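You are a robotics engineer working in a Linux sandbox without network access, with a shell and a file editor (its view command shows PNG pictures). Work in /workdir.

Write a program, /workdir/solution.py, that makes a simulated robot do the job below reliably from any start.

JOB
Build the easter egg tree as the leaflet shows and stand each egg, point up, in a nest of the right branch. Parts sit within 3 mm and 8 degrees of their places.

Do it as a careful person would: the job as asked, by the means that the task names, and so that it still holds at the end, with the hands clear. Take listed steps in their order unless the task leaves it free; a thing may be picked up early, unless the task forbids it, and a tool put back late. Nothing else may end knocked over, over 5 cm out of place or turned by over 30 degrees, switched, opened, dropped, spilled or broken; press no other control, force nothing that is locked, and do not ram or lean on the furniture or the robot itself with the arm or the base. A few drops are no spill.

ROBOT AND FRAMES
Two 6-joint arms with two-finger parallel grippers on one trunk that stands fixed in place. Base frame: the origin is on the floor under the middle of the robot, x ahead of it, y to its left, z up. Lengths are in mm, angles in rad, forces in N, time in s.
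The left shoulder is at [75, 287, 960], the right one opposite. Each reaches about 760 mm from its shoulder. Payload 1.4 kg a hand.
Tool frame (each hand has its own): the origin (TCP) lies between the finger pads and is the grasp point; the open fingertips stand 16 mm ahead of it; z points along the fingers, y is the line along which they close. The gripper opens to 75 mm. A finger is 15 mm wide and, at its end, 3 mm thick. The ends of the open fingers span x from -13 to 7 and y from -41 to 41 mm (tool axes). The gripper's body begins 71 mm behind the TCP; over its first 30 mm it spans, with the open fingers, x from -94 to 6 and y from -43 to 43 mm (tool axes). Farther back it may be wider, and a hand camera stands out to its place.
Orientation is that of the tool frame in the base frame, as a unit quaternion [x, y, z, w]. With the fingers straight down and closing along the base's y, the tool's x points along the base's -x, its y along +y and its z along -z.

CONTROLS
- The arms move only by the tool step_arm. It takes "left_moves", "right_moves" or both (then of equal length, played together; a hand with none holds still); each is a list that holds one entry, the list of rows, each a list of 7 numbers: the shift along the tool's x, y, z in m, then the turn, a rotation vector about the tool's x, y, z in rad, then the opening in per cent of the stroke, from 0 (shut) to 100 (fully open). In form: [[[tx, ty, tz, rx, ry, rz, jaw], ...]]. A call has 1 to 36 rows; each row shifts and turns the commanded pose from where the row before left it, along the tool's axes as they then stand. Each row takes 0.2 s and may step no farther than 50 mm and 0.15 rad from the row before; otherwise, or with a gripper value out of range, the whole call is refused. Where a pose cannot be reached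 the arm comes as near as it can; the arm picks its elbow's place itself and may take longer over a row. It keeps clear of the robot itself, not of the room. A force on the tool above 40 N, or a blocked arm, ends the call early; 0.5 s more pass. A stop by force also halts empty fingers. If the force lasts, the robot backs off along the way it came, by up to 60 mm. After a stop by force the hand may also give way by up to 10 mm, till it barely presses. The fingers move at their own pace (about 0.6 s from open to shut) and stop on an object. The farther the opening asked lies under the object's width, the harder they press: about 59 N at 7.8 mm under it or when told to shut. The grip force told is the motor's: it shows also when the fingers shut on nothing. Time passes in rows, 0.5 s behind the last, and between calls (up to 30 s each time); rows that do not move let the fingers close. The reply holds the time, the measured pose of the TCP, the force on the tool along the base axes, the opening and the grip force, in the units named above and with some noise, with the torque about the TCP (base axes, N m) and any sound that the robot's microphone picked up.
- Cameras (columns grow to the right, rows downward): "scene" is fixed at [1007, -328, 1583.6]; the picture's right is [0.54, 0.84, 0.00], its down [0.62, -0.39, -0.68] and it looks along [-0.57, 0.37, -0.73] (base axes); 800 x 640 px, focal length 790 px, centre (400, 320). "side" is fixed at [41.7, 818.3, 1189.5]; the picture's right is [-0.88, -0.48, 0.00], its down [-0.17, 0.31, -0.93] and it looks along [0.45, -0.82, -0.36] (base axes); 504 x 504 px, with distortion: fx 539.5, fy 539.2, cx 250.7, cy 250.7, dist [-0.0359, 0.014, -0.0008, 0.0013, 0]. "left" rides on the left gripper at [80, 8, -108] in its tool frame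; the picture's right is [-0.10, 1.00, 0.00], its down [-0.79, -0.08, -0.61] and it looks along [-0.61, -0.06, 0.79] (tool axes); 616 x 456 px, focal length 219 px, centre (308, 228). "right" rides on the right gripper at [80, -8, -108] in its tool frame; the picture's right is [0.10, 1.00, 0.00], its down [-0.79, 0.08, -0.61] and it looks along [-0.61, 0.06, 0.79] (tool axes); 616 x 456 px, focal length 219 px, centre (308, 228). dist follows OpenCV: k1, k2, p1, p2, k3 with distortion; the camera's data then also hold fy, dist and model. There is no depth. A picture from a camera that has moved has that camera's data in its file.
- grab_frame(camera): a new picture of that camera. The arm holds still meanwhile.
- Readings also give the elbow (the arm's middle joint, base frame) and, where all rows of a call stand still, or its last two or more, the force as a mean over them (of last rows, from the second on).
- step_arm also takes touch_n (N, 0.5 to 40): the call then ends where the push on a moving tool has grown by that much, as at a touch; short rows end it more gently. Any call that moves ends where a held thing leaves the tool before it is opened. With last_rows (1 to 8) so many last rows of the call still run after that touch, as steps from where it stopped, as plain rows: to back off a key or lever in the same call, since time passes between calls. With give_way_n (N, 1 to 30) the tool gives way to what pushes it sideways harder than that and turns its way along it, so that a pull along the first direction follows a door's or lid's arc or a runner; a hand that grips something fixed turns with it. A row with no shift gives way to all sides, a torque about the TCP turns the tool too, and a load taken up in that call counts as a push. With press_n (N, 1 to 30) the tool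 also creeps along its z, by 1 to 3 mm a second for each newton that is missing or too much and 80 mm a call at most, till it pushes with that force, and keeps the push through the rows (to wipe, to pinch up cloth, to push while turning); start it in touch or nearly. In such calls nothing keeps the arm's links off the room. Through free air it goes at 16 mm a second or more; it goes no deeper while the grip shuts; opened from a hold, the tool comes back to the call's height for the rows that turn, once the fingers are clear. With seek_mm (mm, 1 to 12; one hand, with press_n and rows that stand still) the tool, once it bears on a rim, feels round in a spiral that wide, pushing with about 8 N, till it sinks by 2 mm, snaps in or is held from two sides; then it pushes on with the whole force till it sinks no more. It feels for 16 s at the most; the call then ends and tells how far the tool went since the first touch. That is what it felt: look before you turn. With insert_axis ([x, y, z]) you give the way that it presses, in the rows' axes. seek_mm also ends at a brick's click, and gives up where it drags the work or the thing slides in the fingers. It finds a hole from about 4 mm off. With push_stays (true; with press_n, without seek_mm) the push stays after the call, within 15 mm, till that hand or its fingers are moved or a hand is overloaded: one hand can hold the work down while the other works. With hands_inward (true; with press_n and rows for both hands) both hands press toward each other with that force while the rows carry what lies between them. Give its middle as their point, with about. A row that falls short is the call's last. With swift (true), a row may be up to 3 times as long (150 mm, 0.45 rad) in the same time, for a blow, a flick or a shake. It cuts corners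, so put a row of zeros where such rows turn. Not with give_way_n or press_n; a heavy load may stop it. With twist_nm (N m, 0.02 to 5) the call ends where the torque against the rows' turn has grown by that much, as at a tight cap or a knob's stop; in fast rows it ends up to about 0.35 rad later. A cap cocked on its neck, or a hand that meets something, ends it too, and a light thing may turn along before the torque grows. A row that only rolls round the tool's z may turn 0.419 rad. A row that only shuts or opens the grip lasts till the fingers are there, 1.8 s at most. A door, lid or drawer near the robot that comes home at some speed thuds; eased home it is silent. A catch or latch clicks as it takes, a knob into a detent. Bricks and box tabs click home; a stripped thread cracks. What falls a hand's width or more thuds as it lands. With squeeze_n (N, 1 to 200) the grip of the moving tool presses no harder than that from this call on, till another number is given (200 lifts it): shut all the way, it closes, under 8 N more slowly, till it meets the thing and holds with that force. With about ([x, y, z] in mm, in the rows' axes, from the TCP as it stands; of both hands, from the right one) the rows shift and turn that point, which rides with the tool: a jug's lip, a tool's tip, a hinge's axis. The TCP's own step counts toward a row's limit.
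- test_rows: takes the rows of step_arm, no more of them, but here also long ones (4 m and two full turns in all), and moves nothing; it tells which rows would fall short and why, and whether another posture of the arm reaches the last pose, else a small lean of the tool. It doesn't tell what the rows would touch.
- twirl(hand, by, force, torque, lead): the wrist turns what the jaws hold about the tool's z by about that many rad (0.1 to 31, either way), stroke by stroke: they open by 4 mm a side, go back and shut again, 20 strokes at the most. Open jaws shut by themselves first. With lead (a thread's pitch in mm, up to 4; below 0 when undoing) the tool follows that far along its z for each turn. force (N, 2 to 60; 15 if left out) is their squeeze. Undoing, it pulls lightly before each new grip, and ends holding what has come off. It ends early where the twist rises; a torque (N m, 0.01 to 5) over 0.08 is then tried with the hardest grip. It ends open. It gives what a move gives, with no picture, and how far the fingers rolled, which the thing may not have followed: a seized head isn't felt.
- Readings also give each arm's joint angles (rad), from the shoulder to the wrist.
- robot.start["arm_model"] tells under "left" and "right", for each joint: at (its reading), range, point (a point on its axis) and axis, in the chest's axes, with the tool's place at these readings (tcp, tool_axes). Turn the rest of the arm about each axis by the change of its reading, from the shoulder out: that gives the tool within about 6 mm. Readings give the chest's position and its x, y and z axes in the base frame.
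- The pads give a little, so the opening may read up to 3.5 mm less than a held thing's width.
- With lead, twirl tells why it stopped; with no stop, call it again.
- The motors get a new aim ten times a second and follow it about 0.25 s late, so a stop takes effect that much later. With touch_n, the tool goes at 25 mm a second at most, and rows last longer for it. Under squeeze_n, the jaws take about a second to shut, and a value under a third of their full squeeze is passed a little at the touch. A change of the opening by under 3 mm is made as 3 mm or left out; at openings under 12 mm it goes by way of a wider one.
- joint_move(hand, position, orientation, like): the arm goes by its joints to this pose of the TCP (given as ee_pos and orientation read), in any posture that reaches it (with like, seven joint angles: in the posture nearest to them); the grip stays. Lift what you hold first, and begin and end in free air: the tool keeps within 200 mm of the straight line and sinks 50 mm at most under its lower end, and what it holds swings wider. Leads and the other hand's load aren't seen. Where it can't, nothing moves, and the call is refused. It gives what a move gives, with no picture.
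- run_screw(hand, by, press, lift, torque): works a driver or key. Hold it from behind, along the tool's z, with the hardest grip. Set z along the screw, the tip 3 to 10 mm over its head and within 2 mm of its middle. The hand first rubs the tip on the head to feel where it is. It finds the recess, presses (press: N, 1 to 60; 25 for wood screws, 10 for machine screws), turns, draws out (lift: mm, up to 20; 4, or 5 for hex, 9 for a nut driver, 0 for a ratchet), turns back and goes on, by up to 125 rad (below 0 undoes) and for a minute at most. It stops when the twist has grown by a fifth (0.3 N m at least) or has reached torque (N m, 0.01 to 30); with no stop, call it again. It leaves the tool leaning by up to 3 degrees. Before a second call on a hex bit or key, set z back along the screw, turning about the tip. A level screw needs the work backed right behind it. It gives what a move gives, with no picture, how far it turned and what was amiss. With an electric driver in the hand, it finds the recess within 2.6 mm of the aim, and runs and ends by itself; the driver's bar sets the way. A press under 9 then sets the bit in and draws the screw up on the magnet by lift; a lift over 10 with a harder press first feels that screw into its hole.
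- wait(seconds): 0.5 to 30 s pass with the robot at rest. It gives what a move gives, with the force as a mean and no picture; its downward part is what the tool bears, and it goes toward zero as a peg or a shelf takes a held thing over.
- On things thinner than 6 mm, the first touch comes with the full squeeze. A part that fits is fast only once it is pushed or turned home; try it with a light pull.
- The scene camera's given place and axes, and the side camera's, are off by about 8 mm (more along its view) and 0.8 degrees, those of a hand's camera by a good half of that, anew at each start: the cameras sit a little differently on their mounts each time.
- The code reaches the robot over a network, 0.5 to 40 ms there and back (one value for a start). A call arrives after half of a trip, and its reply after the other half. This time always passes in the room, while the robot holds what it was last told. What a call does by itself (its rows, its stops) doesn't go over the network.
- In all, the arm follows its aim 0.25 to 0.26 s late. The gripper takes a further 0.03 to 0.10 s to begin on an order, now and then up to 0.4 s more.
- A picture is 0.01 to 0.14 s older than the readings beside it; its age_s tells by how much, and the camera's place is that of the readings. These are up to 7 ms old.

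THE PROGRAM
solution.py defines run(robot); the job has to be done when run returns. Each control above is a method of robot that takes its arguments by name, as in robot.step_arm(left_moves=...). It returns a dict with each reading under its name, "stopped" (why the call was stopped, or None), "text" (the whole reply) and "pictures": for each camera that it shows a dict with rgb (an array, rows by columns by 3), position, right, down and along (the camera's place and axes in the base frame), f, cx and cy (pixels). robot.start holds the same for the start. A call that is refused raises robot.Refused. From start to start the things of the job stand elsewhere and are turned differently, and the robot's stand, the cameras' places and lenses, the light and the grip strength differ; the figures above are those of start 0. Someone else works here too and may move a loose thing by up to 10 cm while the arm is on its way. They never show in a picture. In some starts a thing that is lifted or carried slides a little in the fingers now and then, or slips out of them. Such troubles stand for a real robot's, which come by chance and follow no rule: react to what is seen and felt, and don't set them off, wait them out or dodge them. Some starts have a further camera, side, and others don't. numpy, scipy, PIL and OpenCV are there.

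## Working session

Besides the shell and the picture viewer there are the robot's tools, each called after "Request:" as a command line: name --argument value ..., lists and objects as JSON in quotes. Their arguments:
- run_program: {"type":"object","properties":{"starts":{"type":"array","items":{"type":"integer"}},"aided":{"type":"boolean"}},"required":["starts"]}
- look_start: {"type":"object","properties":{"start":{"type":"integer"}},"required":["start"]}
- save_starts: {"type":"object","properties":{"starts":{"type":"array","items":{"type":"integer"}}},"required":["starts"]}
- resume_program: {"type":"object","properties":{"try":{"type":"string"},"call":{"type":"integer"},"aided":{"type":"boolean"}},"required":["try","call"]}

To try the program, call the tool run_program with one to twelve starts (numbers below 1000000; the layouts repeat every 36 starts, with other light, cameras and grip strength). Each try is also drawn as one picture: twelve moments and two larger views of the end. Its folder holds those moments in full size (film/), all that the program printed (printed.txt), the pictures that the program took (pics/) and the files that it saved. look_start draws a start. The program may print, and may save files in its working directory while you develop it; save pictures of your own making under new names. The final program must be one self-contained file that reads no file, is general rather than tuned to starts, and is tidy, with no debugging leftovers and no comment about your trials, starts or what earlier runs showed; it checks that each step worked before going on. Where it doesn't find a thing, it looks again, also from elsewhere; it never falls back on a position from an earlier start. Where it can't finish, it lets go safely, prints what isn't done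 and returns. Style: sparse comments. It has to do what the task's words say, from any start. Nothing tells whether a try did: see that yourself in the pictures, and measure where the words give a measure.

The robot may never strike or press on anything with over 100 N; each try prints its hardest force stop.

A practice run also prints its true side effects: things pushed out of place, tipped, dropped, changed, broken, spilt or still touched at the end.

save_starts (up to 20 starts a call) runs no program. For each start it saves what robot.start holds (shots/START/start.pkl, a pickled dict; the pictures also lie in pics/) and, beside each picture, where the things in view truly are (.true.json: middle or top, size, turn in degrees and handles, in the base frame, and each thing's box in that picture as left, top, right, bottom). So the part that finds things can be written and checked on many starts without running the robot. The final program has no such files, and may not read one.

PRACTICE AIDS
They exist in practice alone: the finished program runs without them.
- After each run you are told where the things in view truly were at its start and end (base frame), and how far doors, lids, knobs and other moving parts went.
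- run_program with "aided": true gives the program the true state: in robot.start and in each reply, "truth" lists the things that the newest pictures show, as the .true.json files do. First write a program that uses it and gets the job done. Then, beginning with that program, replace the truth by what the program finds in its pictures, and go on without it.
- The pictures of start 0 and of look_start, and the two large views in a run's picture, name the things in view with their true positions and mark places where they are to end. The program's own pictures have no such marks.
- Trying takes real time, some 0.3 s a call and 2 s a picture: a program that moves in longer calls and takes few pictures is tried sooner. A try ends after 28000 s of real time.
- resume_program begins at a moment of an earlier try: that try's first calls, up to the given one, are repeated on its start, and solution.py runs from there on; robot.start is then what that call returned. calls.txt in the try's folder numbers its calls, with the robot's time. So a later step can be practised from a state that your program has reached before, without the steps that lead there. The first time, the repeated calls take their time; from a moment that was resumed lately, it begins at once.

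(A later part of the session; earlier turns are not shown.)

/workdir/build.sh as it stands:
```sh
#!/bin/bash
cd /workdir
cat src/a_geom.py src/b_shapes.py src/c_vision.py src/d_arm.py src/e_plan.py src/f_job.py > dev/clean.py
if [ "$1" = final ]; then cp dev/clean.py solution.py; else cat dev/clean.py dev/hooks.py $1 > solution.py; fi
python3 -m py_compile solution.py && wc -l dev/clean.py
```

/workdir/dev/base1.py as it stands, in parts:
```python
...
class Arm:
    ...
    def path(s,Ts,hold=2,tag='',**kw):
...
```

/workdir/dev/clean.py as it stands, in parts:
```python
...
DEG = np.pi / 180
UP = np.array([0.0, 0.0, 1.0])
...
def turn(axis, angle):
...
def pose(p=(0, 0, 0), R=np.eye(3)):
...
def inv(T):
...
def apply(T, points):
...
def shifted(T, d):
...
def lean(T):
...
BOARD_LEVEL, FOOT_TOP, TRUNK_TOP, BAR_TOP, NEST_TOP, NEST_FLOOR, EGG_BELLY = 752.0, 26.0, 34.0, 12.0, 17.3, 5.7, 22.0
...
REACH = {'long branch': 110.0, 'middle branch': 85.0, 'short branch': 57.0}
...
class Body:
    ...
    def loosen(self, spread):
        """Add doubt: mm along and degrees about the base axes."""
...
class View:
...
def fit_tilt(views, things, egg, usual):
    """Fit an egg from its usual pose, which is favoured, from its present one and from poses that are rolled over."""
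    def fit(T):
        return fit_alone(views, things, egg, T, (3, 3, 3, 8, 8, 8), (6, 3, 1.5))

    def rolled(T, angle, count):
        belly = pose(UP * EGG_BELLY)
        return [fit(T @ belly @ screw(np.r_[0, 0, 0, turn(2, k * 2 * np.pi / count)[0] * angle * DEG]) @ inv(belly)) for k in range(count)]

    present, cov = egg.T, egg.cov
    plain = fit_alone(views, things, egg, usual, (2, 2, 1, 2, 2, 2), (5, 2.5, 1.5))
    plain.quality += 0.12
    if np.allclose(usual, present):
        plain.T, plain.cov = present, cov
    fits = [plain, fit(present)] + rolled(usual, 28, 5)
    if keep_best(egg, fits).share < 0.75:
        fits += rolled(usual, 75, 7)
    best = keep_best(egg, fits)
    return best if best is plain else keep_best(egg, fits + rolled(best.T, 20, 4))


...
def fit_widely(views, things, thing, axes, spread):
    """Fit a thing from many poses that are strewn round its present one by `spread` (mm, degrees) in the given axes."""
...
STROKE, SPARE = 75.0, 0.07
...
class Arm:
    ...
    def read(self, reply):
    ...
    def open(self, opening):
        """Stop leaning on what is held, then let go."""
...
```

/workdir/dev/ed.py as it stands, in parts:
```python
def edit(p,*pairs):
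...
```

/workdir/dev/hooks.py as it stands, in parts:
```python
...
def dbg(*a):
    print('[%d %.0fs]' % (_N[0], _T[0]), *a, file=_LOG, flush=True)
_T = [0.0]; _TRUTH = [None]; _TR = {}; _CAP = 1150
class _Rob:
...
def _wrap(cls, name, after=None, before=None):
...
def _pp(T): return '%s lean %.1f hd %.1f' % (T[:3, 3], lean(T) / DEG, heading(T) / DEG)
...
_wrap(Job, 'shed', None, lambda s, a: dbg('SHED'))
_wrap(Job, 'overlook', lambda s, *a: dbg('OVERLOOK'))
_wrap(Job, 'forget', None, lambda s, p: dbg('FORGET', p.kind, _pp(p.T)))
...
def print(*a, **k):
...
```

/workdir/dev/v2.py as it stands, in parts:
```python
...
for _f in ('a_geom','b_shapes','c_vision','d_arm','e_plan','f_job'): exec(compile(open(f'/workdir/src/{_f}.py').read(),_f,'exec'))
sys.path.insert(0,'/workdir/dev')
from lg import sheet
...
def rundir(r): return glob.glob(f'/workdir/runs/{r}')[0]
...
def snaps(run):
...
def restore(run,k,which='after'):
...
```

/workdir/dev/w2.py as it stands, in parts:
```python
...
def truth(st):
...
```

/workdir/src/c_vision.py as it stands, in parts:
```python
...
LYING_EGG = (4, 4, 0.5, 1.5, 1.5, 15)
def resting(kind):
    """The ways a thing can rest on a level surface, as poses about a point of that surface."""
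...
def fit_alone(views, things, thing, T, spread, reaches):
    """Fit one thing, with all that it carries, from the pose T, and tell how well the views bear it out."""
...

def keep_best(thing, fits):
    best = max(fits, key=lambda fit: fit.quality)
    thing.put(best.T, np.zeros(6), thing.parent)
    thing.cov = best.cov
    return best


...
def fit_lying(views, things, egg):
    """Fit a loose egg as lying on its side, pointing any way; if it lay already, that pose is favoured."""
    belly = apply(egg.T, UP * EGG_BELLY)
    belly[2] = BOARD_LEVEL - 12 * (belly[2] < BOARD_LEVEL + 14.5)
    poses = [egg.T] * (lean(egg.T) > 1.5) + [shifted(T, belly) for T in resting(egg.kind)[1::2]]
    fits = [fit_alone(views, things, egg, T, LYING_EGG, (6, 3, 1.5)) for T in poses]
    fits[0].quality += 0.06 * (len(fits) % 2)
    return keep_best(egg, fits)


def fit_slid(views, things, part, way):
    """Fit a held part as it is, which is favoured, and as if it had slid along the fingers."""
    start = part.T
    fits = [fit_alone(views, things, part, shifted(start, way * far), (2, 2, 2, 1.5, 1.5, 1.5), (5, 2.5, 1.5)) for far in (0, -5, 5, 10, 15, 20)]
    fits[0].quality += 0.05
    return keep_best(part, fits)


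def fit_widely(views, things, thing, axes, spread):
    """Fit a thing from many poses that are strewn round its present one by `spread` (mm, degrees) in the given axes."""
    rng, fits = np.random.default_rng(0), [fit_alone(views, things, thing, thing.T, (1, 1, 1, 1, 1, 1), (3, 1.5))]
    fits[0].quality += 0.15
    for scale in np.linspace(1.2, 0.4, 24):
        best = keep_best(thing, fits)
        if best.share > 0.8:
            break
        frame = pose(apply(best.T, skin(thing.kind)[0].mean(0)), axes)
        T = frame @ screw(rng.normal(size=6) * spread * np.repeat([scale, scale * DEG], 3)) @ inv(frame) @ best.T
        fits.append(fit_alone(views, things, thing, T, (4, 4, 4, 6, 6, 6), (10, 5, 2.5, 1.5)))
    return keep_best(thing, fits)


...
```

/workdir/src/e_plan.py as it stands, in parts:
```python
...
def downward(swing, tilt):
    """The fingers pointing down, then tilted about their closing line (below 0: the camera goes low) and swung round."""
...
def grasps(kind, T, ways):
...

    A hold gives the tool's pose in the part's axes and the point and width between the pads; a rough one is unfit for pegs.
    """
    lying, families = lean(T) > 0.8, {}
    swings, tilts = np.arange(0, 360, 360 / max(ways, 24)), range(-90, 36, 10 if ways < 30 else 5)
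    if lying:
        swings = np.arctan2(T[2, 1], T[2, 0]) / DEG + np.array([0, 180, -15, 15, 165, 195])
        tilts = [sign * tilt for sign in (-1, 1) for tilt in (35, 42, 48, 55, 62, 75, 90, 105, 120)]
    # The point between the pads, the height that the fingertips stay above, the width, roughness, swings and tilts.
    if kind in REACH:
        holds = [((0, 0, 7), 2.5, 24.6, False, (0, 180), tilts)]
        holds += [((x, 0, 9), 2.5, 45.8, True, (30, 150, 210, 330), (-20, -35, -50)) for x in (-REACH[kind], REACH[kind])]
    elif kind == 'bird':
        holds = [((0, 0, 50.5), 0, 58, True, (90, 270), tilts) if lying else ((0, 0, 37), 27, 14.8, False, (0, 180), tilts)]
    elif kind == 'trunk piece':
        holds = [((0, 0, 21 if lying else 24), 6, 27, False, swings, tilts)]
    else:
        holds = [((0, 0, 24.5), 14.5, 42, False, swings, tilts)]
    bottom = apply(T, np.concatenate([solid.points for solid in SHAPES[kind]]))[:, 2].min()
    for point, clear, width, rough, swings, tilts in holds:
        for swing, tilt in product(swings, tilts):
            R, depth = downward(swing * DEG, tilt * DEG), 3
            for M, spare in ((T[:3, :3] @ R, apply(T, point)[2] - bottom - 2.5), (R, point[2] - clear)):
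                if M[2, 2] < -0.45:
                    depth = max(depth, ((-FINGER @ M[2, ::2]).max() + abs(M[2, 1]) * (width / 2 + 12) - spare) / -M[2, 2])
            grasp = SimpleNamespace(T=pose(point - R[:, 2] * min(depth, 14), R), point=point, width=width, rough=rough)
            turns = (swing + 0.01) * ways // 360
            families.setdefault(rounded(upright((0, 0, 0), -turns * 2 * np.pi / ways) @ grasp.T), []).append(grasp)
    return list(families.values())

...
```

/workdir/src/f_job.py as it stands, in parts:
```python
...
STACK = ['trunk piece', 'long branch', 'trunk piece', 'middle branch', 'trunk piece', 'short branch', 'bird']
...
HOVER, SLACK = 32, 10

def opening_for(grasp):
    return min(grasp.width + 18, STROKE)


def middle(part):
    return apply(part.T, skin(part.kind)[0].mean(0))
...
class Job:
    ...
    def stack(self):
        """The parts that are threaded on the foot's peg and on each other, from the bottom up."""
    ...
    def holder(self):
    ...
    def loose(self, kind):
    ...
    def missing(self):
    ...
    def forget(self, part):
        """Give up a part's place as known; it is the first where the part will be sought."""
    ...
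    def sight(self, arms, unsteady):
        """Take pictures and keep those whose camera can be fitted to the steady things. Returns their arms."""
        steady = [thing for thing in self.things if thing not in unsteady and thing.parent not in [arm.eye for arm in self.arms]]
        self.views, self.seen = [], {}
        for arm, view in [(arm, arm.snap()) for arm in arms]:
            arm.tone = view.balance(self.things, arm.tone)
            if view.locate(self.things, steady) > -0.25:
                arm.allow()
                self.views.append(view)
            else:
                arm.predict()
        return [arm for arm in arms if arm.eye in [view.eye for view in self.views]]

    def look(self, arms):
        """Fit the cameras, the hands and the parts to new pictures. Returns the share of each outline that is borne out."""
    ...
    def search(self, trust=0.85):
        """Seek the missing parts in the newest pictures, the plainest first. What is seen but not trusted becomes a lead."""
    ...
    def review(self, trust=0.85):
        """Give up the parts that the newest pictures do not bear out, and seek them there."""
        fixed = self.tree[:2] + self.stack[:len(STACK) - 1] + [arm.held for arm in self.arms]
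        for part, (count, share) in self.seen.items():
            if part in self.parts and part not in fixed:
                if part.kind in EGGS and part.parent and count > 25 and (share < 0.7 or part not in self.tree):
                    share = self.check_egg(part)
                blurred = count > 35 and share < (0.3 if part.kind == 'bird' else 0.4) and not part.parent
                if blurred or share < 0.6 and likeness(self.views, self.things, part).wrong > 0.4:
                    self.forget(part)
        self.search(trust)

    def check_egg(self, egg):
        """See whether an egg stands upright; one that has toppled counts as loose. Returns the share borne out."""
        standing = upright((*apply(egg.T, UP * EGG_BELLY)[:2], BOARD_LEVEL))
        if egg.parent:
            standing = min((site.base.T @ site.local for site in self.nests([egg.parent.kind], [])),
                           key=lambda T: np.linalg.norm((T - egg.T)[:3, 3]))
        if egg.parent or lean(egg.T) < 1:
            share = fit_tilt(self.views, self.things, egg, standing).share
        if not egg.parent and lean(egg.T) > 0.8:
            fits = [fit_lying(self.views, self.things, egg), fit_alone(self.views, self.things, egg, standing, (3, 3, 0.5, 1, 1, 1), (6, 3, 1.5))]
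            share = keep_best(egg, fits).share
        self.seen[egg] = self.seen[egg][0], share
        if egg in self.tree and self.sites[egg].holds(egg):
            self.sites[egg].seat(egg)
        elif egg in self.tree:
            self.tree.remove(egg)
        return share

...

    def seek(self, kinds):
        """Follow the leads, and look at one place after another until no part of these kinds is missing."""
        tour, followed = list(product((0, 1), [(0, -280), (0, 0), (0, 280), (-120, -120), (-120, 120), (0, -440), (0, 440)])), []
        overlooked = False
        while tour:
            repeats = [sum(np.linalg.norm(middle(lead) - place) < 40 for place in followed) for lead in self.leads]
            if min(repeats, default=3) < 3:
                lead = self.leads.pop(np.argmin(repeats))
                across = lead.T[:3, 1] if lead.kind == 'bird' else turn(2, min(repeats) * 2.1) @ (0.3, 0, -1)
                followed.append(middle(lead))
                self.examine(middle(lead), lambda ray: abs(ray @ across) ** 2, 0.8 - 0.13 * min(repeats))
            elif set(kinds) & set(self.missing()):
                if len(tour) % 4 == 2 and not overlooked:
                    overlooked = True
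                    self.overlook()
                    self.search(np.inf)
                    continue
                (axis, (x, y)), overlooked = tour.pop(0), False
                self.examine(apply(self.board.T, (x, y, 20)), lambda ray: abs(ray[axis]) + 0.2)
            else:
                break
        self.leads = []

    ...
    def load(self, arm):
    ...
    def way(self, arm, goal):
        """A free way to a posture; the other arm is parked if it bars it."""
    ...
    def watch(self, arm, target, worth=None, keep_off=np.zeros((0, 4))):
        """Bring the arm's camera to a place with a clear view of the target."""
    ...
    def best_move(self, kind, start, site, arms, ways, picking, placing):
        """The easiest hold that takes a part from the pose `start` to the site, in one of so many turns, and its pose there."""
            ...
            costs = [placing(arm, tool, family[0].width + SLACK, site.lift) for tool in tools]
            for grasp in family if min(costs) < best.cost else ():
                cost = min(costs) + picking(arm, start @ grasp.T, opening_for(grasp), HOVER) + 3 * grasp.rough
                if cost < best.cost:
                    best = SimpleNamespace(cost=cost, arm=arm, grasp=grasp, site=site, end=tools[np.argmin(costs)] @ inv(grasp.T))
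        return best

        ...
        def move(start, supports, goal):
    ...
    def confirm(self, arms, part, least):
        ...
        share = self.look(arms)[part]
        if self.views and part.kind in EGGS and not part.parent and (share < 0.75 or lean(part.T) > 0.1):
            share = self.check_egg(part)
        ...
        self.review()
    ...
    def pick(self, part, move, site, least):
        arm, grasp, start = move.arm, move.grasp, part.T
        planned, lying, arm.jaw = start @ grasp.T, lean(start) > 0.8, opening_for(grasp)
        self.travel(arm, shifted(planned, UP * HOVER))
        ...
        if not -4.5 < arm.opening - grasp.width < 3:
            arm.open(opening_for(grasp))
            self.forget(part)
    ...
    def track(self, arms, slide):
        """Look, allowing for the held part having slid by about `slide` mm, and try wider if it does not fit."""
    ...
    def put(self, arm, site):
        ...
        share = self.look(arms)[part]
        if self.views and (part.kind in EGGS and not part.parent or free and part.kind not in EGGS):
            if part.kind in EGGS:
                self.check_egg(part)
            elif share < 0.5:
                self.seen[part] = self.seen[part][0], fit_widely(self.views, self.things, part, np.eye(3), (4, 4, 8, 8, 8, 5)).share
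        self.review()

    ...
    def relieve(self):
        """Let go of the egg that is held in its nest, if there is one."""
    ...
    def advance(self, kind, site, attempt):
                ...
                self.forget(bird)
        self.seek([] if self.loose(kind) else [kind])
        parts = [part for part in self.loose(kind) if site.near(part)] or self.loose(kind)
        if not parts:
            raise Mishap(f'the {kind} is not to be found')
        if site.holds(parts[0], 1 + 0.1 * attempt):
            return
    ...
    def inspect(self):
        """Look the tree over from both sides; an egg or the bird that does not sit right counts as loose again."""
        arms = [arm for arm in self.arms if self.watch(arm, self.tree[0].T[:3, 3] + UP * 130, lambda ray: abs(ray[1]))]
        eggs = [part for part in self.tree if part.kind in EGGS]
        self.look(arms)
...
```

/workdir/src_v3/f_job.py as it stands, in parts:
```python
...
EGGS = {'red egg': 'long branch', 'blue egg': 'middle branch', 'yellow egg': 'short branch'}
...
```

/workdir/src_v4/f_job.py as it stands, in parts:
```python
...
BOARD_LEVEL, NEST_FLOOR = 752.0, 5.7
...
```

```bash
cd /workdir; export OMP_NUM_THREADS=1; cat > /tmp/e8.py <<'EOF'
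import sys; sys.path.insert(0,'/workdir/dev')
from ed import edit
edit('src/c_vision.py',
("""def keep_best(""","""def as_it_is(views, things, thing, favour):
    \"\"\"The thing's present estimate as a fit, favoured over others.\"\"\"
    T, cov = thing.T, thing.cov
    fit = fit_alone(views, things, thing, T, np.ones(6), (3, 1.5))
    fit.T, fit.cov, fit.quality = T, cov, fit.quality + favour
    return fit


def keep_best("""),
("""    \"\"\"Fit a held part as it is, which is favoured, and as if it had slid along the fingers.\"\"\"
    start = part.T
    fits = [fit_alone(views, things, part, shifted(start, way * far), (2, 2, 2, 1.5, 1.5, 1.5), (5, 2.5, 1.5)) for far in (0, -5, 5, 10, 15, 20)]
    fits[0].quality += 0.05
    return keep_best(part, fits)
""","""    \"\"\"Fit a held part as if it had slid along the fingers.\"\"\"
    poses = [shifted(part.T, way * far) for far in (-5, 4, 8, 13, 18)]
    return keep_best(part, [as_it_is(views, things, part, 0.08)] + [
        fit_alone(views, things, part, T, (2, 2, 2, 1.5, 1.5, 1.5), (5, 2.5, 1.5)) for T in poses])
"""),
("""[fit_alone(views, things, thing, thing.T, (1, 1, 1, 1, 1, 1), (3, 1.5))]
    fits[0].quality += 0.15
""","""[as_it_is(views, things, thing, 0.15)]
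"""),
("""    \"\"\"Fit a loose egg as lying on its side, pointing any way; if it lay already, that pose is favoured.\"\"\"
    belly = apply(egg.T, UP * EGG_BELLY)
    belly[2] = BOARD_LEVEL - 12 * (belly[2] < BOARD_LEVEL + 14.5)
    poses = [egg.T] * (lean(egg.T) > 1.5) + [shifted(T, belly) for T in resting(egg.kind)[1::2]]
    fits = [fit_alone(views, things, egg, T, LYING_EGG, (6, 3, 1.5)) for T in poses]
    fits[0].quality += 0.06 * (len(fits) % 2)
    return keep_best(egg, fits)
""","""    \"\"\"Fit a loose egg as standing after all, or as lying on its side and pointing any way.\"\"\"
    belly, (standing, *lying) = apply(egg.T, UP * EGG_BELLY), resting(egg.kind)
    belly[2] = BOARD_LEVEL - 12 * (belly[2] < BOARD_LEVEL + 14.5)
    fits = [as_it_is(views, things, egg, 0.06)] if abs(egg.T[2, 2] - lying[0][2, 2]) < 0.08 else []
    fits += [fit_alone(views, things, egg, shifted(T, belly), LYING_EGG, (6, 3, 1.5)) for T in [standing] + lying[::2]]
    return keep_best(egg, fits)
"""))
edit('src/f_job.py',
("""            fits = [fit_lying(self.views, self.things, egg), fit_alone(self.views, self.things, egg, standing, (3, 3, 0.5, 1, 1, 1), (6, 3, 1.5))]
            share = keep_best(egg, fits).share
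""","""            share = fit_lying(self.views, self.things, egg).share
"""),
("""self.stack[:len(STACK) - 1] + [arm.held for arm in self.arms]
""","""self.stack[:len(STACK) - 1] + [arm.held for arm in self.arms] + self.tree[-1:] * bool(self.steadier)
"""),
("""loose again.\"\"\"
""","""loose again.\"\"\"
        self.relieve()
"""),
("""def opening_for(grasp):
    return min(grasp.width + 18, STROKE)


""",""),
("""            for grasp in family if min(costs) < best.cost else ():
                cost = min(costs) + picking(arm, start @ grasp.T, opening_for(grasp), HOVER) + 3 * grasp.rough
                if cost < best.cost:
                    best = SimpleNamespace(cost=cost, arm=arm, grasp=grasp, site=site, end=tools[np.argmin(costs)] @ inv(grasp.T))
""","""            for (gape, extra), grasp in product(((18, 0), (10, 9)), family):
                cost, opening = min(costs) + extra + 3 * grasp.rough, min(grasp.width + gape, STROKE)
                if cost < best.cost and (cost := cost + picking(arm, start @ grasp.T, opening, HOVER)) < best.cost:
                    best = SimpleNamespace(cost=cost, arm=arm, grasp=grasp, opening=opening, site=site,
                                           end=tools[np.argmin(costs)] @ inv(grasp.T))
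"""),
("lean(start) > 0.8, opening_for(grasp)","lean(start) > 0.8, move.opening"),
("arm.open(opening_for(grasp))","arm.open(move.opening)"))
edit('src/e_plan.py',
("""    # The point between the pads, the height that the fingertips stay above, the width, roughness, swings and tilts.
    if kind in REACH:
        holds = [((0, 0, 7), 2.5, 24.6, False, (0, 180), tilts)]
        holds += [((x, 0, 9), 2.5, 45.8, True, (30, 150, 210, 330), (-20, -35, -50)) for x in (-REACH[kind], REACH[kind])]
    elif kind == 'bird':
        holds = [((0, 0, 50.5), 0, 58, True, (90, 270), tilts) if lying else ((0, 0, 37), 27, 14.8, False, (0, 180), tilts)]
    elif kind == 'trunk piece':
        holds = [((0, 0, 21 if lying else 24), 6, 27, False, swings, tilts)]
    else:
        holds = [((0, 0, 24.5), 14.5, 42, False, swings, tilts)]
""","""
    def hold(point, clear, width, swings=swings, tilts=tilts, rough=False, axes=np.eye(3)):
        \"\"\"The point between the pads, the height that the fingertips stay above, the width and how the hand may be turned.\"\"\"
        return point, clear, width, swings, tilts, rough, axes

    if kind in REACH:
        holds = [hold((0, 0, 7), 2.5, 24.6, (0, 180))]
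        holds += [hold((x, 0, 9), 2.5, 45.8, (30, 150, 210, 330), (-20, -35, -50), True) for x in (-REACH[kind], REACH[kind])]
    elif kind == 'bird':
        holds = [hold((0, 0, 50.5), 0, 58, (90, 270), rough=True) if lying else hold((0, 0, 37), 27, 14.8, (0, 180))]
    elif kind == 'trunk piece' and lying:
        along = T[:3, :3].T @ turn(2, np.arctan2(T[1, 2], T[0, 2]))
        holds = [hold((0, 0, 21), 6, 27), hold((0, 0, 31), 0, 62, (90, 270), (15, 0, -20, -40), True, along)]
    else:
        holds = [hold((0, 0, 24), 6, 27) if kind == 'trunk piece' else hold((0, 0, 24.5), 14.5, 42)]
"""),
("for point, clear, width, rough, swings, tilts in holds:","for point, clear, width, swings, tilts, rough, axes in holds:"),
("R, depth = downward(swing * DEG, tilt * DEG), 3","R, depth = axes @ downward(swing * DEG, tilt * DEG), 3"))
EOF
python3 /tmp/e8.py; ./build.sh; cat > dev/z5.py <<'EOF'
# replay chosen looks with the present code: RUN k... ; prints estimate against truth for held / loose eggs
exec(open('/workdir/dev/v2.py').read())
_u=open('/workdir/dev/u1.py').read().split("if __name__")[0];_g={};exec(_u,_g)
run=sorted(glob.glob(f'/workdir/runs/*_start{sys.argv[1]}'))[-1].split('/')[-1];TR=pickle.load(open(rundir(run)+'/truth.pkl','rb'))
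for k in map(int,sys.argv[2:]):
    job,arms=restore(run,k,'before');h=job.holder();t0=time.time();msg=''
    try:
        if h: job.track(arms,1.5)
        else: job.look(arms);job.review()
    except Mishap as e: msg=str(e)
    tr=[o for p in range(job.robot.call-len(arms)+1,job.robot.call+1) for o in TR.get(p) or []];out=[]
    off=np.median([_g['bbc'](p.kind,p.T)-t['centre'] for p in job.parts if p.kind!='peg' and (t:=_g['true_of'](tr,p.kind,_g['bbc'](p.kind,p.T)))],0)
    for p in job.parts:
        if (h and p is h.held) or p.kind in EGGS and lean(p.T)>.15:
            c=_g['bbc'](p.kind,p.T)-off;t=_g['true_of'](tr,p.kind,c)
            if t: out.append('%s err %s lean %.0f/%s yaw %.0f/%s'%(p.kind,c-t['centre'],lean(p.T)/DEG,t['tilt'],np.arctan2(p.T[1,2],p.T[0,2])/DEG,t['yaw']))
    print(k,' | '.join(out),msg,job.missing(),'%.1fs'%(time.time()-t0))
EOF
grep -n "tilt.*lean [1-9][0-9]\|wide" runs/013_start89/log.txt | cut -c1-150 | head -20; grep -B1 -m3 "wide" runs/013_start89/log.txt | cut -c1-200; python3 dev/x5.py 013 2>&1 | cut -c1-200 | head -30
```

```text
1993 dev/clean.py
366:[289 472s]   tilt red egg share 0.63 q 0.74 [-19.6   9.2  21.9] lean 94.3 hd 15.6 0.4s
475:[380 672s]   tilt blue egg share 0.76 q 0.82 [-15.  -16.   17.6] lean 83.6 hd -14.4 0.6s
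483:[383 681s]   tilt blue egg share 1.00 q 1.56 [4.  8.9 0.1] lean 17.2 hd -2.4 0.2s
502:[395 694s]   tilt blue egg share 0.54 q 0.06 [10.1  2.8  2.7] lean 27.0 hd -0.4 0.4s
510:[398 714s]   tilt blue egg share 0.95 q 1.28 [-12.6  16.1  30.2] lean 110.5 hd -52.4 0.2s
514:[400 716s]   tilt blue egg share 0.87 q 1.10 [-13.8  15.9  26.9] lean 101.7 hd -48.1 0.2s
518:[402 719s]   tilt blue egg share 0.97 q 1.25 [-14.2  16.7  26.4] lean 101.1 hd -51.3 0.2s
522:[404 722s]   tilt blue egg share 0.97 q 1.27 [-14.7  16.6  26.9] lean 102.8 hd -51.9 0.2s
663:[530 926s]   tilt red egg share 0.93 q 1.06 [-9.7  2.3  2.7] lean 28.5 hd -1.0 0.2s
72
73
74
    #64 bird d[-1. -4.  3.] g[ 0.9 -0.   0.5] tilt 99>3(est 0)
76
    #47 trunk  d[-0. -7.  2.] g[ 1.  -0.   0.3] tilt 90>2(est 1)
79
    #13 trunk  d[-4.  6. -2.] g[0.2 0.  1. ] tilt 53>55(est 1)
    #64 long b d[ 6.  3. -2.] g[ 0.2 -0.   1. ] tilt 0>1(est 0)
    #73 trunk  d[-3. -3.  2.] g[0.5 0.  0.9] tilt 0>0(est 0)
    #85 middle d[ 1.  7. -0.] g[ 0.2 -0.   1. ] tilt 0>0(est 0)
81
83
    #8 trunk  d[ 1. -6.  2.] g[-0.2 -0.   1. ] tilt 90>95(est 95)
    #50 long b d[ 4. -7. -1.] g[0.2 0.  1. ] tilt 0>1(est 1)
    #116 long b d[2. 2. 4.] g[ 0.5 -0.1  0.9] tilt 159>173(est 10)
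86
    #44 long b d[ 5.  1. -3.] g[0.6 0.  0.8] tilt 0>2(est 0)
    #71 long b d[-3. -0. -8.] g[ 0.8 -0.   0.6] tilt 8>18(est 2)
    #73 long b d[-7.  4. -8.] g[0.6 0.3 0.8] tilt 25>14(est 34)
    #76 long b d[ 1. -4.  1.] g[0.6 0.1 0.8] tilt 14>4(est 6)
    #77 long b d[ 2.  1. -5.] g[0.5 0.1 0.9] tilt 4>23(est 8)
87
    #7 trunk  d[ 3. -6.  1.] g[-0.3 -0.   0.9] tilt 0>0(est 0)
    #18 long b d[-4.  9. -1.] g[0.2 0.  1. ] tilt 0>1(est 1)
    #29 trunk  d[-4.  6.  1.] g[ 0.2 -0.   1. ] tilt 0>1(est 1)
    #39 middle d[-0.  8.  0.] g[ 0.2 -0.   1. ] tilt 0>0(est 0)
    #48 trunk  d[-3. -9.  0.] g[-0.  0.  1.] tilt 0>0(est 0)
    #58 short  d[ 5.  9. -1.] g[0.2 0.  1. ] tilt 0>1(est 1)
    #74 bird d[-8. -2.  1.] g[ 0.2 -0.   1. ] tilt 0>1(est 1)
```

```bash
cd /workdir; export OMP_NUM_THREADS=1; sed -n '362,367p;471,476p' runs/013_start89/log.txt | cut -c1-190; python3 dev/z5.py 89 $(sed -n '355,367p;465,525p' runs/013_start89/log.txt | grep -o 'look#[0-9]*' | cut -c6-) | cut -c1-250
```

```text
[287 469s] look#86 l 17.3mm 3.5deg m0.40 lb:239/57 fo:117/44 1.9s
[287 469s] search 0.0s missing [] 
[288 472s]   line l err [ -3.5   4.2 -20.5] F [ 4.9 -7.3 -2.2]
[289 472s] look#87 l 8.4mm 1.0deg m0.29 bo:32/25 ye:31/42 be:37/43 ye:20/25 re:63/51 fo:103/58 bi:47/47 1.3s
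[289 472s]   tilt red egg share 0.63 q 0.74 [-19.6   9.2  21.9] lean 94.3 hd 15.6 0.4s
[289 472s] search 0.0s missing [] 
[375 658s]   line r err [-2.4 -0.9 -2.8] F [ 0.   0.8 -2.7]
[377 668s] travel 1.6s right err [-0.7  2.9 -0.4]
[378 672s] watch 0.8s left True eye-target [-68.2 211.  147.5]
[380 672s] look#115 r 1.2mm 0.4deg m0.73 l 1.9mm 0.6deg m0.80 held [ 0.6  0.1 -1.5] [-0.2  1.1 -0.3] be:82/44 0.7s
[380 672s]   tilt blue egg share 0.76 q 0.82 [-15.  -16.   17.6] lean 83.6 hd -14.4 0.6s
[380 672s] search 0.0s missing [] 
85   [] 2.2s
86   [] 2.6s
87   [] 1.9s
113   [] 0.4s
114 blue egg err [ 3.6 -0.7 -0.3] lean 1/0 yaw -175/-90.0  [] 0.6s
115 blue egg err [-0.7 -1.3 -0.3] lean 2/1 yaw -79/-113.0  [] 1.5s
116 blue egg err [ 6.2  1.3 -7.6] lean 83/1 yaw 20/-113.0  [] 1.0s
117 blue egg err [-1.2 -0.8 -3.8] lean 163/1 yaw -36/-177.0  [] 1.4s
118 blue egg err [ 0.4 -4.1 -0.2] lean 80/20 yaw -44/-171.0  [] 0.9s
119 blue egg err [ 3.  -4.1 -0.3] lean 81/21 yaw -45/-171.0  [] 1.0s
120 blue egg err [ 3.2 -4.3 -0.1] lean 81/21 yaw -44/-170.0  [] 1.0s
121 blue egg err [ 3.  -4.   0.1] lean 81/21 yaw -44/-170.0  [] 1.1s
122 blue egg err [ 1.3 -1.9  0.2] lean 103/104 yaw -49/-131.0  [] 2.1s
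123 blue egg err [ 2.1  0.9 -0.1] lean 96/104 yaw -48/-131.0  [] 2.3s
124 blue egg err [ 2.2 -0.9  0.3] lean 110/104 yaw -52/-131.0  [] 1.7s
125 blue egg err [ 2.2 -0.5  1.1] lean 102/104 yaw -50/-131.0  [] 0.7s
126 blue egg err [ 2.9 -1.1  0.6] lean 101/104 yaw -50/-131.0  [] 0.7s
127 blue egg err [ 2.3  0.8 -0.2] lean 103/104 yaw -48/-131.0  [] 1.1s
```

```bash
cd /workdir; export OMP_NUM_THREADS=1; cat > dev/z6.py <<'EOF'
# lying eggs: find afresh / check_egg
exec(open('/workdir/dev/v2.py').read())
for r in sorted(glob.glob('/workdir/runs/013_*')):
    run=r.split('/')[-1];SN=snaps(run);n=0
    for k,sn in enumerate(SN):
        if 'before' not in sn: continue
        if not any(b[0] in EGGS and b[3] is None and lean(b[1])>1 for b in sn['before']['bodies']) or n>7: continue
        job,arms=restore(run,k,'before');e=next(p for p in job.parts if p.kind in EGGS and not p.parent and lean(p.T)>1);n+=1
        job.look(arms)
        if not job.views: continue
        f=lambda T:'%s lean %.0f dir %.0f'%(apply(T,UP*22).round(1),lean(T)/DEG,np.arctan2(T[1,2],T[0,2])/DEG)
        s=job.check_egg(e);a=f(e.T);job.forget(e);job.search(.5);p=job.parts[-1]
        print(run[-2:],k,job.seen[e][0],'%.2f'%s,a,'|',f(p.T) if not job.missing() else 'lead %d'%len(job.leads))
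EOF
python3 dev/z6.py
```

```text
74 104 83 0.87 [ 361.8 -130.1  773.7] lean 104 dir -35 | [ 360.7 -129.4  774.3] lean 0 dir 32
74 105 103 0.61 [ 363. -128.  774.] lean 0 dir 164 | [ 367.4 -122.2  774.5] lean 0 dir -162
74 107 71 0.83 [ 368.7 -123.2  773.5] lean 104 dir -49 | [ 368.9 -123.3  772.7] lean 104 dir -48
74 109 75 0.90 [ 370.7 -119.6  773.4] lean 105 dir -40 | [ 371.5 -119.6  772.6] lean 105 dir -40
74 110 56 0.89 [ 369.4 -120.1  773.6] lean 104 dir -37 | [ 369.7 -120.1  773.3] lean 105 dir -40
74 111 71 0.78 [ 371.  -120.5  773.4] lean 104 dir -39 | [ 371.  -120.5  773.4] lean 105 dir -40
74 117 64 0.98 [ 370.8 -118.7  773.6] lean 104 dir -46 | [ 370.7 -118.8  773.6] lean 104 dir -45
74 118 81 0.89 [ 370.9 -119.2  773.6] lean 104 dir -44 | [ 371.  -118.5  774. ] lean 104 dir -45
89 88 61 0.80 [ 543.1 -108.5  773.9] lean 0 dir 171 | [ 542.9 -108.7  774.2] lean 0 dir 150
89 89 86 0.92 [ 542.3 -108.9  773.9] lean 1 dir -140 | [ 542.5 -109.   773.7] lean 0 dir -97
89 122 82 0.48 [400.    7.5 773.7] lean 104 dir -62 | [419.1 -12.6 773.8] lean 103 dir -49
89 123 70 0.94 [421.2 -11.2 773.5] lean 104 dir -53 | [420.4 -10.4 773.4] lean 103 dir 122
89 124 64 0.90 [419.9 -10.7 773.5] lean 104 dir 93 | lead 1
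89 125 65 0.96 [422.2 -11.5 773.5] lean 104 dir -53 | [422.2 -12.2 772.9] lean 104 dir -25
89 126 70 0.96 [420.9 -11.9 774. ] lean 101 dir -50 | [423.2 -14.5 774.6] lean 103 dir 128
89 127 57 0.94 [420.5 -11.2 773.5] lean 104 dir -48 | [421.2 -12.4 773.7] lean 104 dir 123
99 0 0 0.00 [397.1 -18.9 774. ] lean 0 dir 0 | lead 1
99 1 47 0.68 [398.9 -18.3 774. ] lean 0 dir 111 | [ 304.7 -161.4  778.8] lean 0 dir -98
99 3 8 1.00 [395.6 -18.3 773.6] lean 104 dir 0 | lead 1
99 4 22 0.85 [398.3 -20.8 773.9] lean 0 dir -52 | [400.6  -7.5 773.7] lean 0 dir 91
99 5 0 0.00 [397.  -18.9 774. ] lean 0 dir 0 | lead 1
99 6 28 0.64 [399.1 -15.3 773.6] lean 104 dir 1 | [399.  -12.5 773.8] lean 0 dir 148
99 7 11 0.73 [394.3 -18.4 773.5] lean 104 dir 33 | [400.3 -12.5 773.1] lean 104 dir -36
99 8 11 0.91 [394.5 -18.4 773.5] lean 104 dir 32 | [400.6 -12.8 773.5] lean 104 dir -38
```

```bash
cd /workdir; export OMP_NUM_THREADS=1; cat > /tmp/e9.py <<'EOF'
import sys; sys.path.insert(0,'/workdir/dev')
from ed import edit
edit('src/c_vision.py',
("""    return best if best is plain else keep_best(egg, fits + rolled(best.T, 20, 4))
""","""    reverse = best.T @ pose(UP * 55, turn(0, np.pi))
    return best if best is plain else keep_best(egg, fits + rolled(best.T, 20, 4) + [fit(reverse)] * (lean(best.T) > 1 or bool(egg.parent)))
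"""))
edit('src/c_vision.py',("[fit(reverse)] * (lean(best.T) > 1 or bool(egg.parent)))","[fit(reverse)])"))
edit('src/f_job.py',
("count > 25 and (share < 0.7 or part not in self.tree):","count > 25 and share < 0.7:"),
("and not part.parent and (share < 0.75 or lean(part.T) > 0.1):","and not part.parent and share < 0.7:"),
("""        if self.views and (part.kind in EGGS and not part.parent or free and part.kind not in EGGS):
            if part.kind in EGGS:
                self.check_egg(part)
            elif share < 0.5:
                self.seen[part] = self.seen[part][0], fit_widely(self.views, self.things, part, np.eye(3), (4, 4, 8, 8, 8, 5)).share
""","""        if self.views and part.kind in EGGS:
            self.check_egg(part)
        elif self.views and free and share < 0.5:
            self.seen[part] = self.seen[part][0], fit_widely(self.views, self.things, part, np.eye(3), (4, 4, 8, 8, 8, 5)).share
"""),
("""    def seek(self, kinds):
""","""    def study(self, egg):
        \"\"\"Look at an egg that is not upright with both cameras: to one, its blunt end may pass for its point.\"\"\"
        arms = [arm for arm in self.free_arms if self.watch(arm, middle(egg), lambda ray: 1.1 - abs(ray @ egg.T[:3, 2]))]
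        egg.loosen((2, 2, 0, 0, 0, 5))
        self.look(arms)
        if self.views:
            self.check_egg(egg)
        self.review()

    def seek(self, kinds):
"""),
("""        self.seek([] if self.loose(kind) else [kind])
""","""        self.seek([] if self.loose(kind) else [kind])
        for egg in self.loose(kind) if kind in EGGS else ():
            if lean(egg.T) > 9 * DEG and egg in self.parts:
                self.study(egg)
"""))
edit('dev/hooks.py',("_wrap(Job, 'overlook'","_wrap(Job, 'study', lambda s, o, b, t, e: dbg('STUDY', e.kind, _pp(e.T)))\n_wrap(Job, 'overlook'"),("_CAP = 1150","_CAP = 1400"))
EOF
python3 /tmp/e9.py; ./build.sh; python3 -m pyflakes dev/clean.py 2>/dev/null | head; V=1 dev/dryall.sh 9 2 4 27; cat dev/dry.txt | cut -c1-450
```

```text
2005 dev/clean.py
2: picks 15 sim 510s pics 211 cpu 83s | trunk l c1 t0 | long l c1 t-10 | trunk r c1 t-20 | middle l c1 t-10 | trunk r c1 t-30 | short l c3 t20 | bird r c27* t-75 rough | bird r c11* t-55 rough | bird r c2 t-40 | red l c6 t30 | red r c1 t10 | PAIR | blue l c6 t-55 | blue r c2 t-30 | PAIR | yellow l c4 t-50 | yellow r c1 t-20
9: picks 14 sim 495s pics 208 cpu 117s | trunk l c1 t0 | long l c0 t-10 | trunk l c1 t-10 | middle l c1 t-20 | trunk r c23* t90 | trunk r c3 t-90 | short l c2 t-30 | bird r c4 t-60 | red l c5 t25 | red r c3 t20 | PAIR | blue l c10 t-50 | watch True 309 | blue r c2 t-40 | PAIR | yellow l c3 t-50 | yellow r c2 t-40
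4: picks 17 sim 550s pics 233 cpu 111s | trunk l c2 t-30 | long l c9* t-35 rough | long l c2 t-30 | trunk l c4 t-75 | middle l c1 t-30 | trunk r c3 t-90 | short l c5 t-50 | bird r c3 t-50 | red r c6* t-20 | red l c2 t-40 | red r c4 t-40 | PAIR | blue r c19* t0 | blue l c16 t-70 | blue r c1 t-30 | PAIR | yellow r c6* t-30 | yellow l c2 t-40 | yellow r c1 t-40
27: picks 15 sim 507s pics 206 cpu 88s | trunk l c2 t20 | long l c0 t-10 | trunk r c7 t-55 | middle l c0 t-10 | trunk r c28* t0 rough | trunk l c7 t42 | watch True 397 | short l c2 t30 | bird r c7* t10 | bird l c2 t-10 | red l c2 t10 | watch True 351 | red r c2 t-40 | PAIR | blue l c1 t-10 | blue r c3 t-50 | PAIR | yellow l c2 t-30 | yellow r c2 t-30
```

```bash
cd /workdir; export OMP_NUM_THREADS=1; cat > /tmp/e10.py <<'EOF'
import sys; sys.path.insert(0,'/workdir/dev')
from ed import edit
edit('src/f_job.py',
("""        steady = [thing for thing in self.things if thing not in unsteady and thing.parent not in [arm.eye for arm in self.arms]]
""","""        steady = [self.board, self.apron] + [part for part in self.parts if part not in unsteady + [arm.held for arm in self.arms]]
"""))
EOF
python3 /tmp/e10.py; ./build.sh; python3 dev/z1.py '013_start8[19]' & python3 dev/z5.py 72 20 21 100 101 150 151 160; wait; df -h /workdir | tail -1
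```

```text
2005 dev/clean.py
20 long branch err [ 0.5  0.  -0.6] lean 1/0 yaw 127/-90.0  [] 1.5s
21 long branch err [-0.3 -2.7  0.3] lean 1/1 yaw 7/90.0  [] 0.7s
100   [] 0.4s
101 bird err [-0.8  1.7 -0.6] lean 1/0 yaw -35/-133.0  [] 0.3s
150 blue egg err [-0.5 -0.2  0.2] lean 9/10 yaw 0/-115.0 | blue egg err [-0.7 -0.9  0.1] lean 2/1 yaw 92/-36.0  [] 1.3s
151 blue egg err [-0.6 -0.3  0. ] lean 1/1 yaw 52/-36.0  [] 2.2s
160   [] 2.0s
81 S n13 off(-1.1,0.7) rms0.7 max1.9 | #1 n13 off(-0.5,-0.0) rms0.5 max0.8 | #6 n14 off(-0.1,0.1) rms0.6 max1.0 chi 1 2 2 2 1 3
89 S n14 off(-2.4,0.0) rms0.7 max1.2 | #1 n14 off(-0.6,-0.1) rms0.6 max1.7 | #5 n14 off(0.0,0.0) rms0.7 max1.8 chi 1 2 5 10 1
/dev/vda        252G  3.5G   78G   5% /
```

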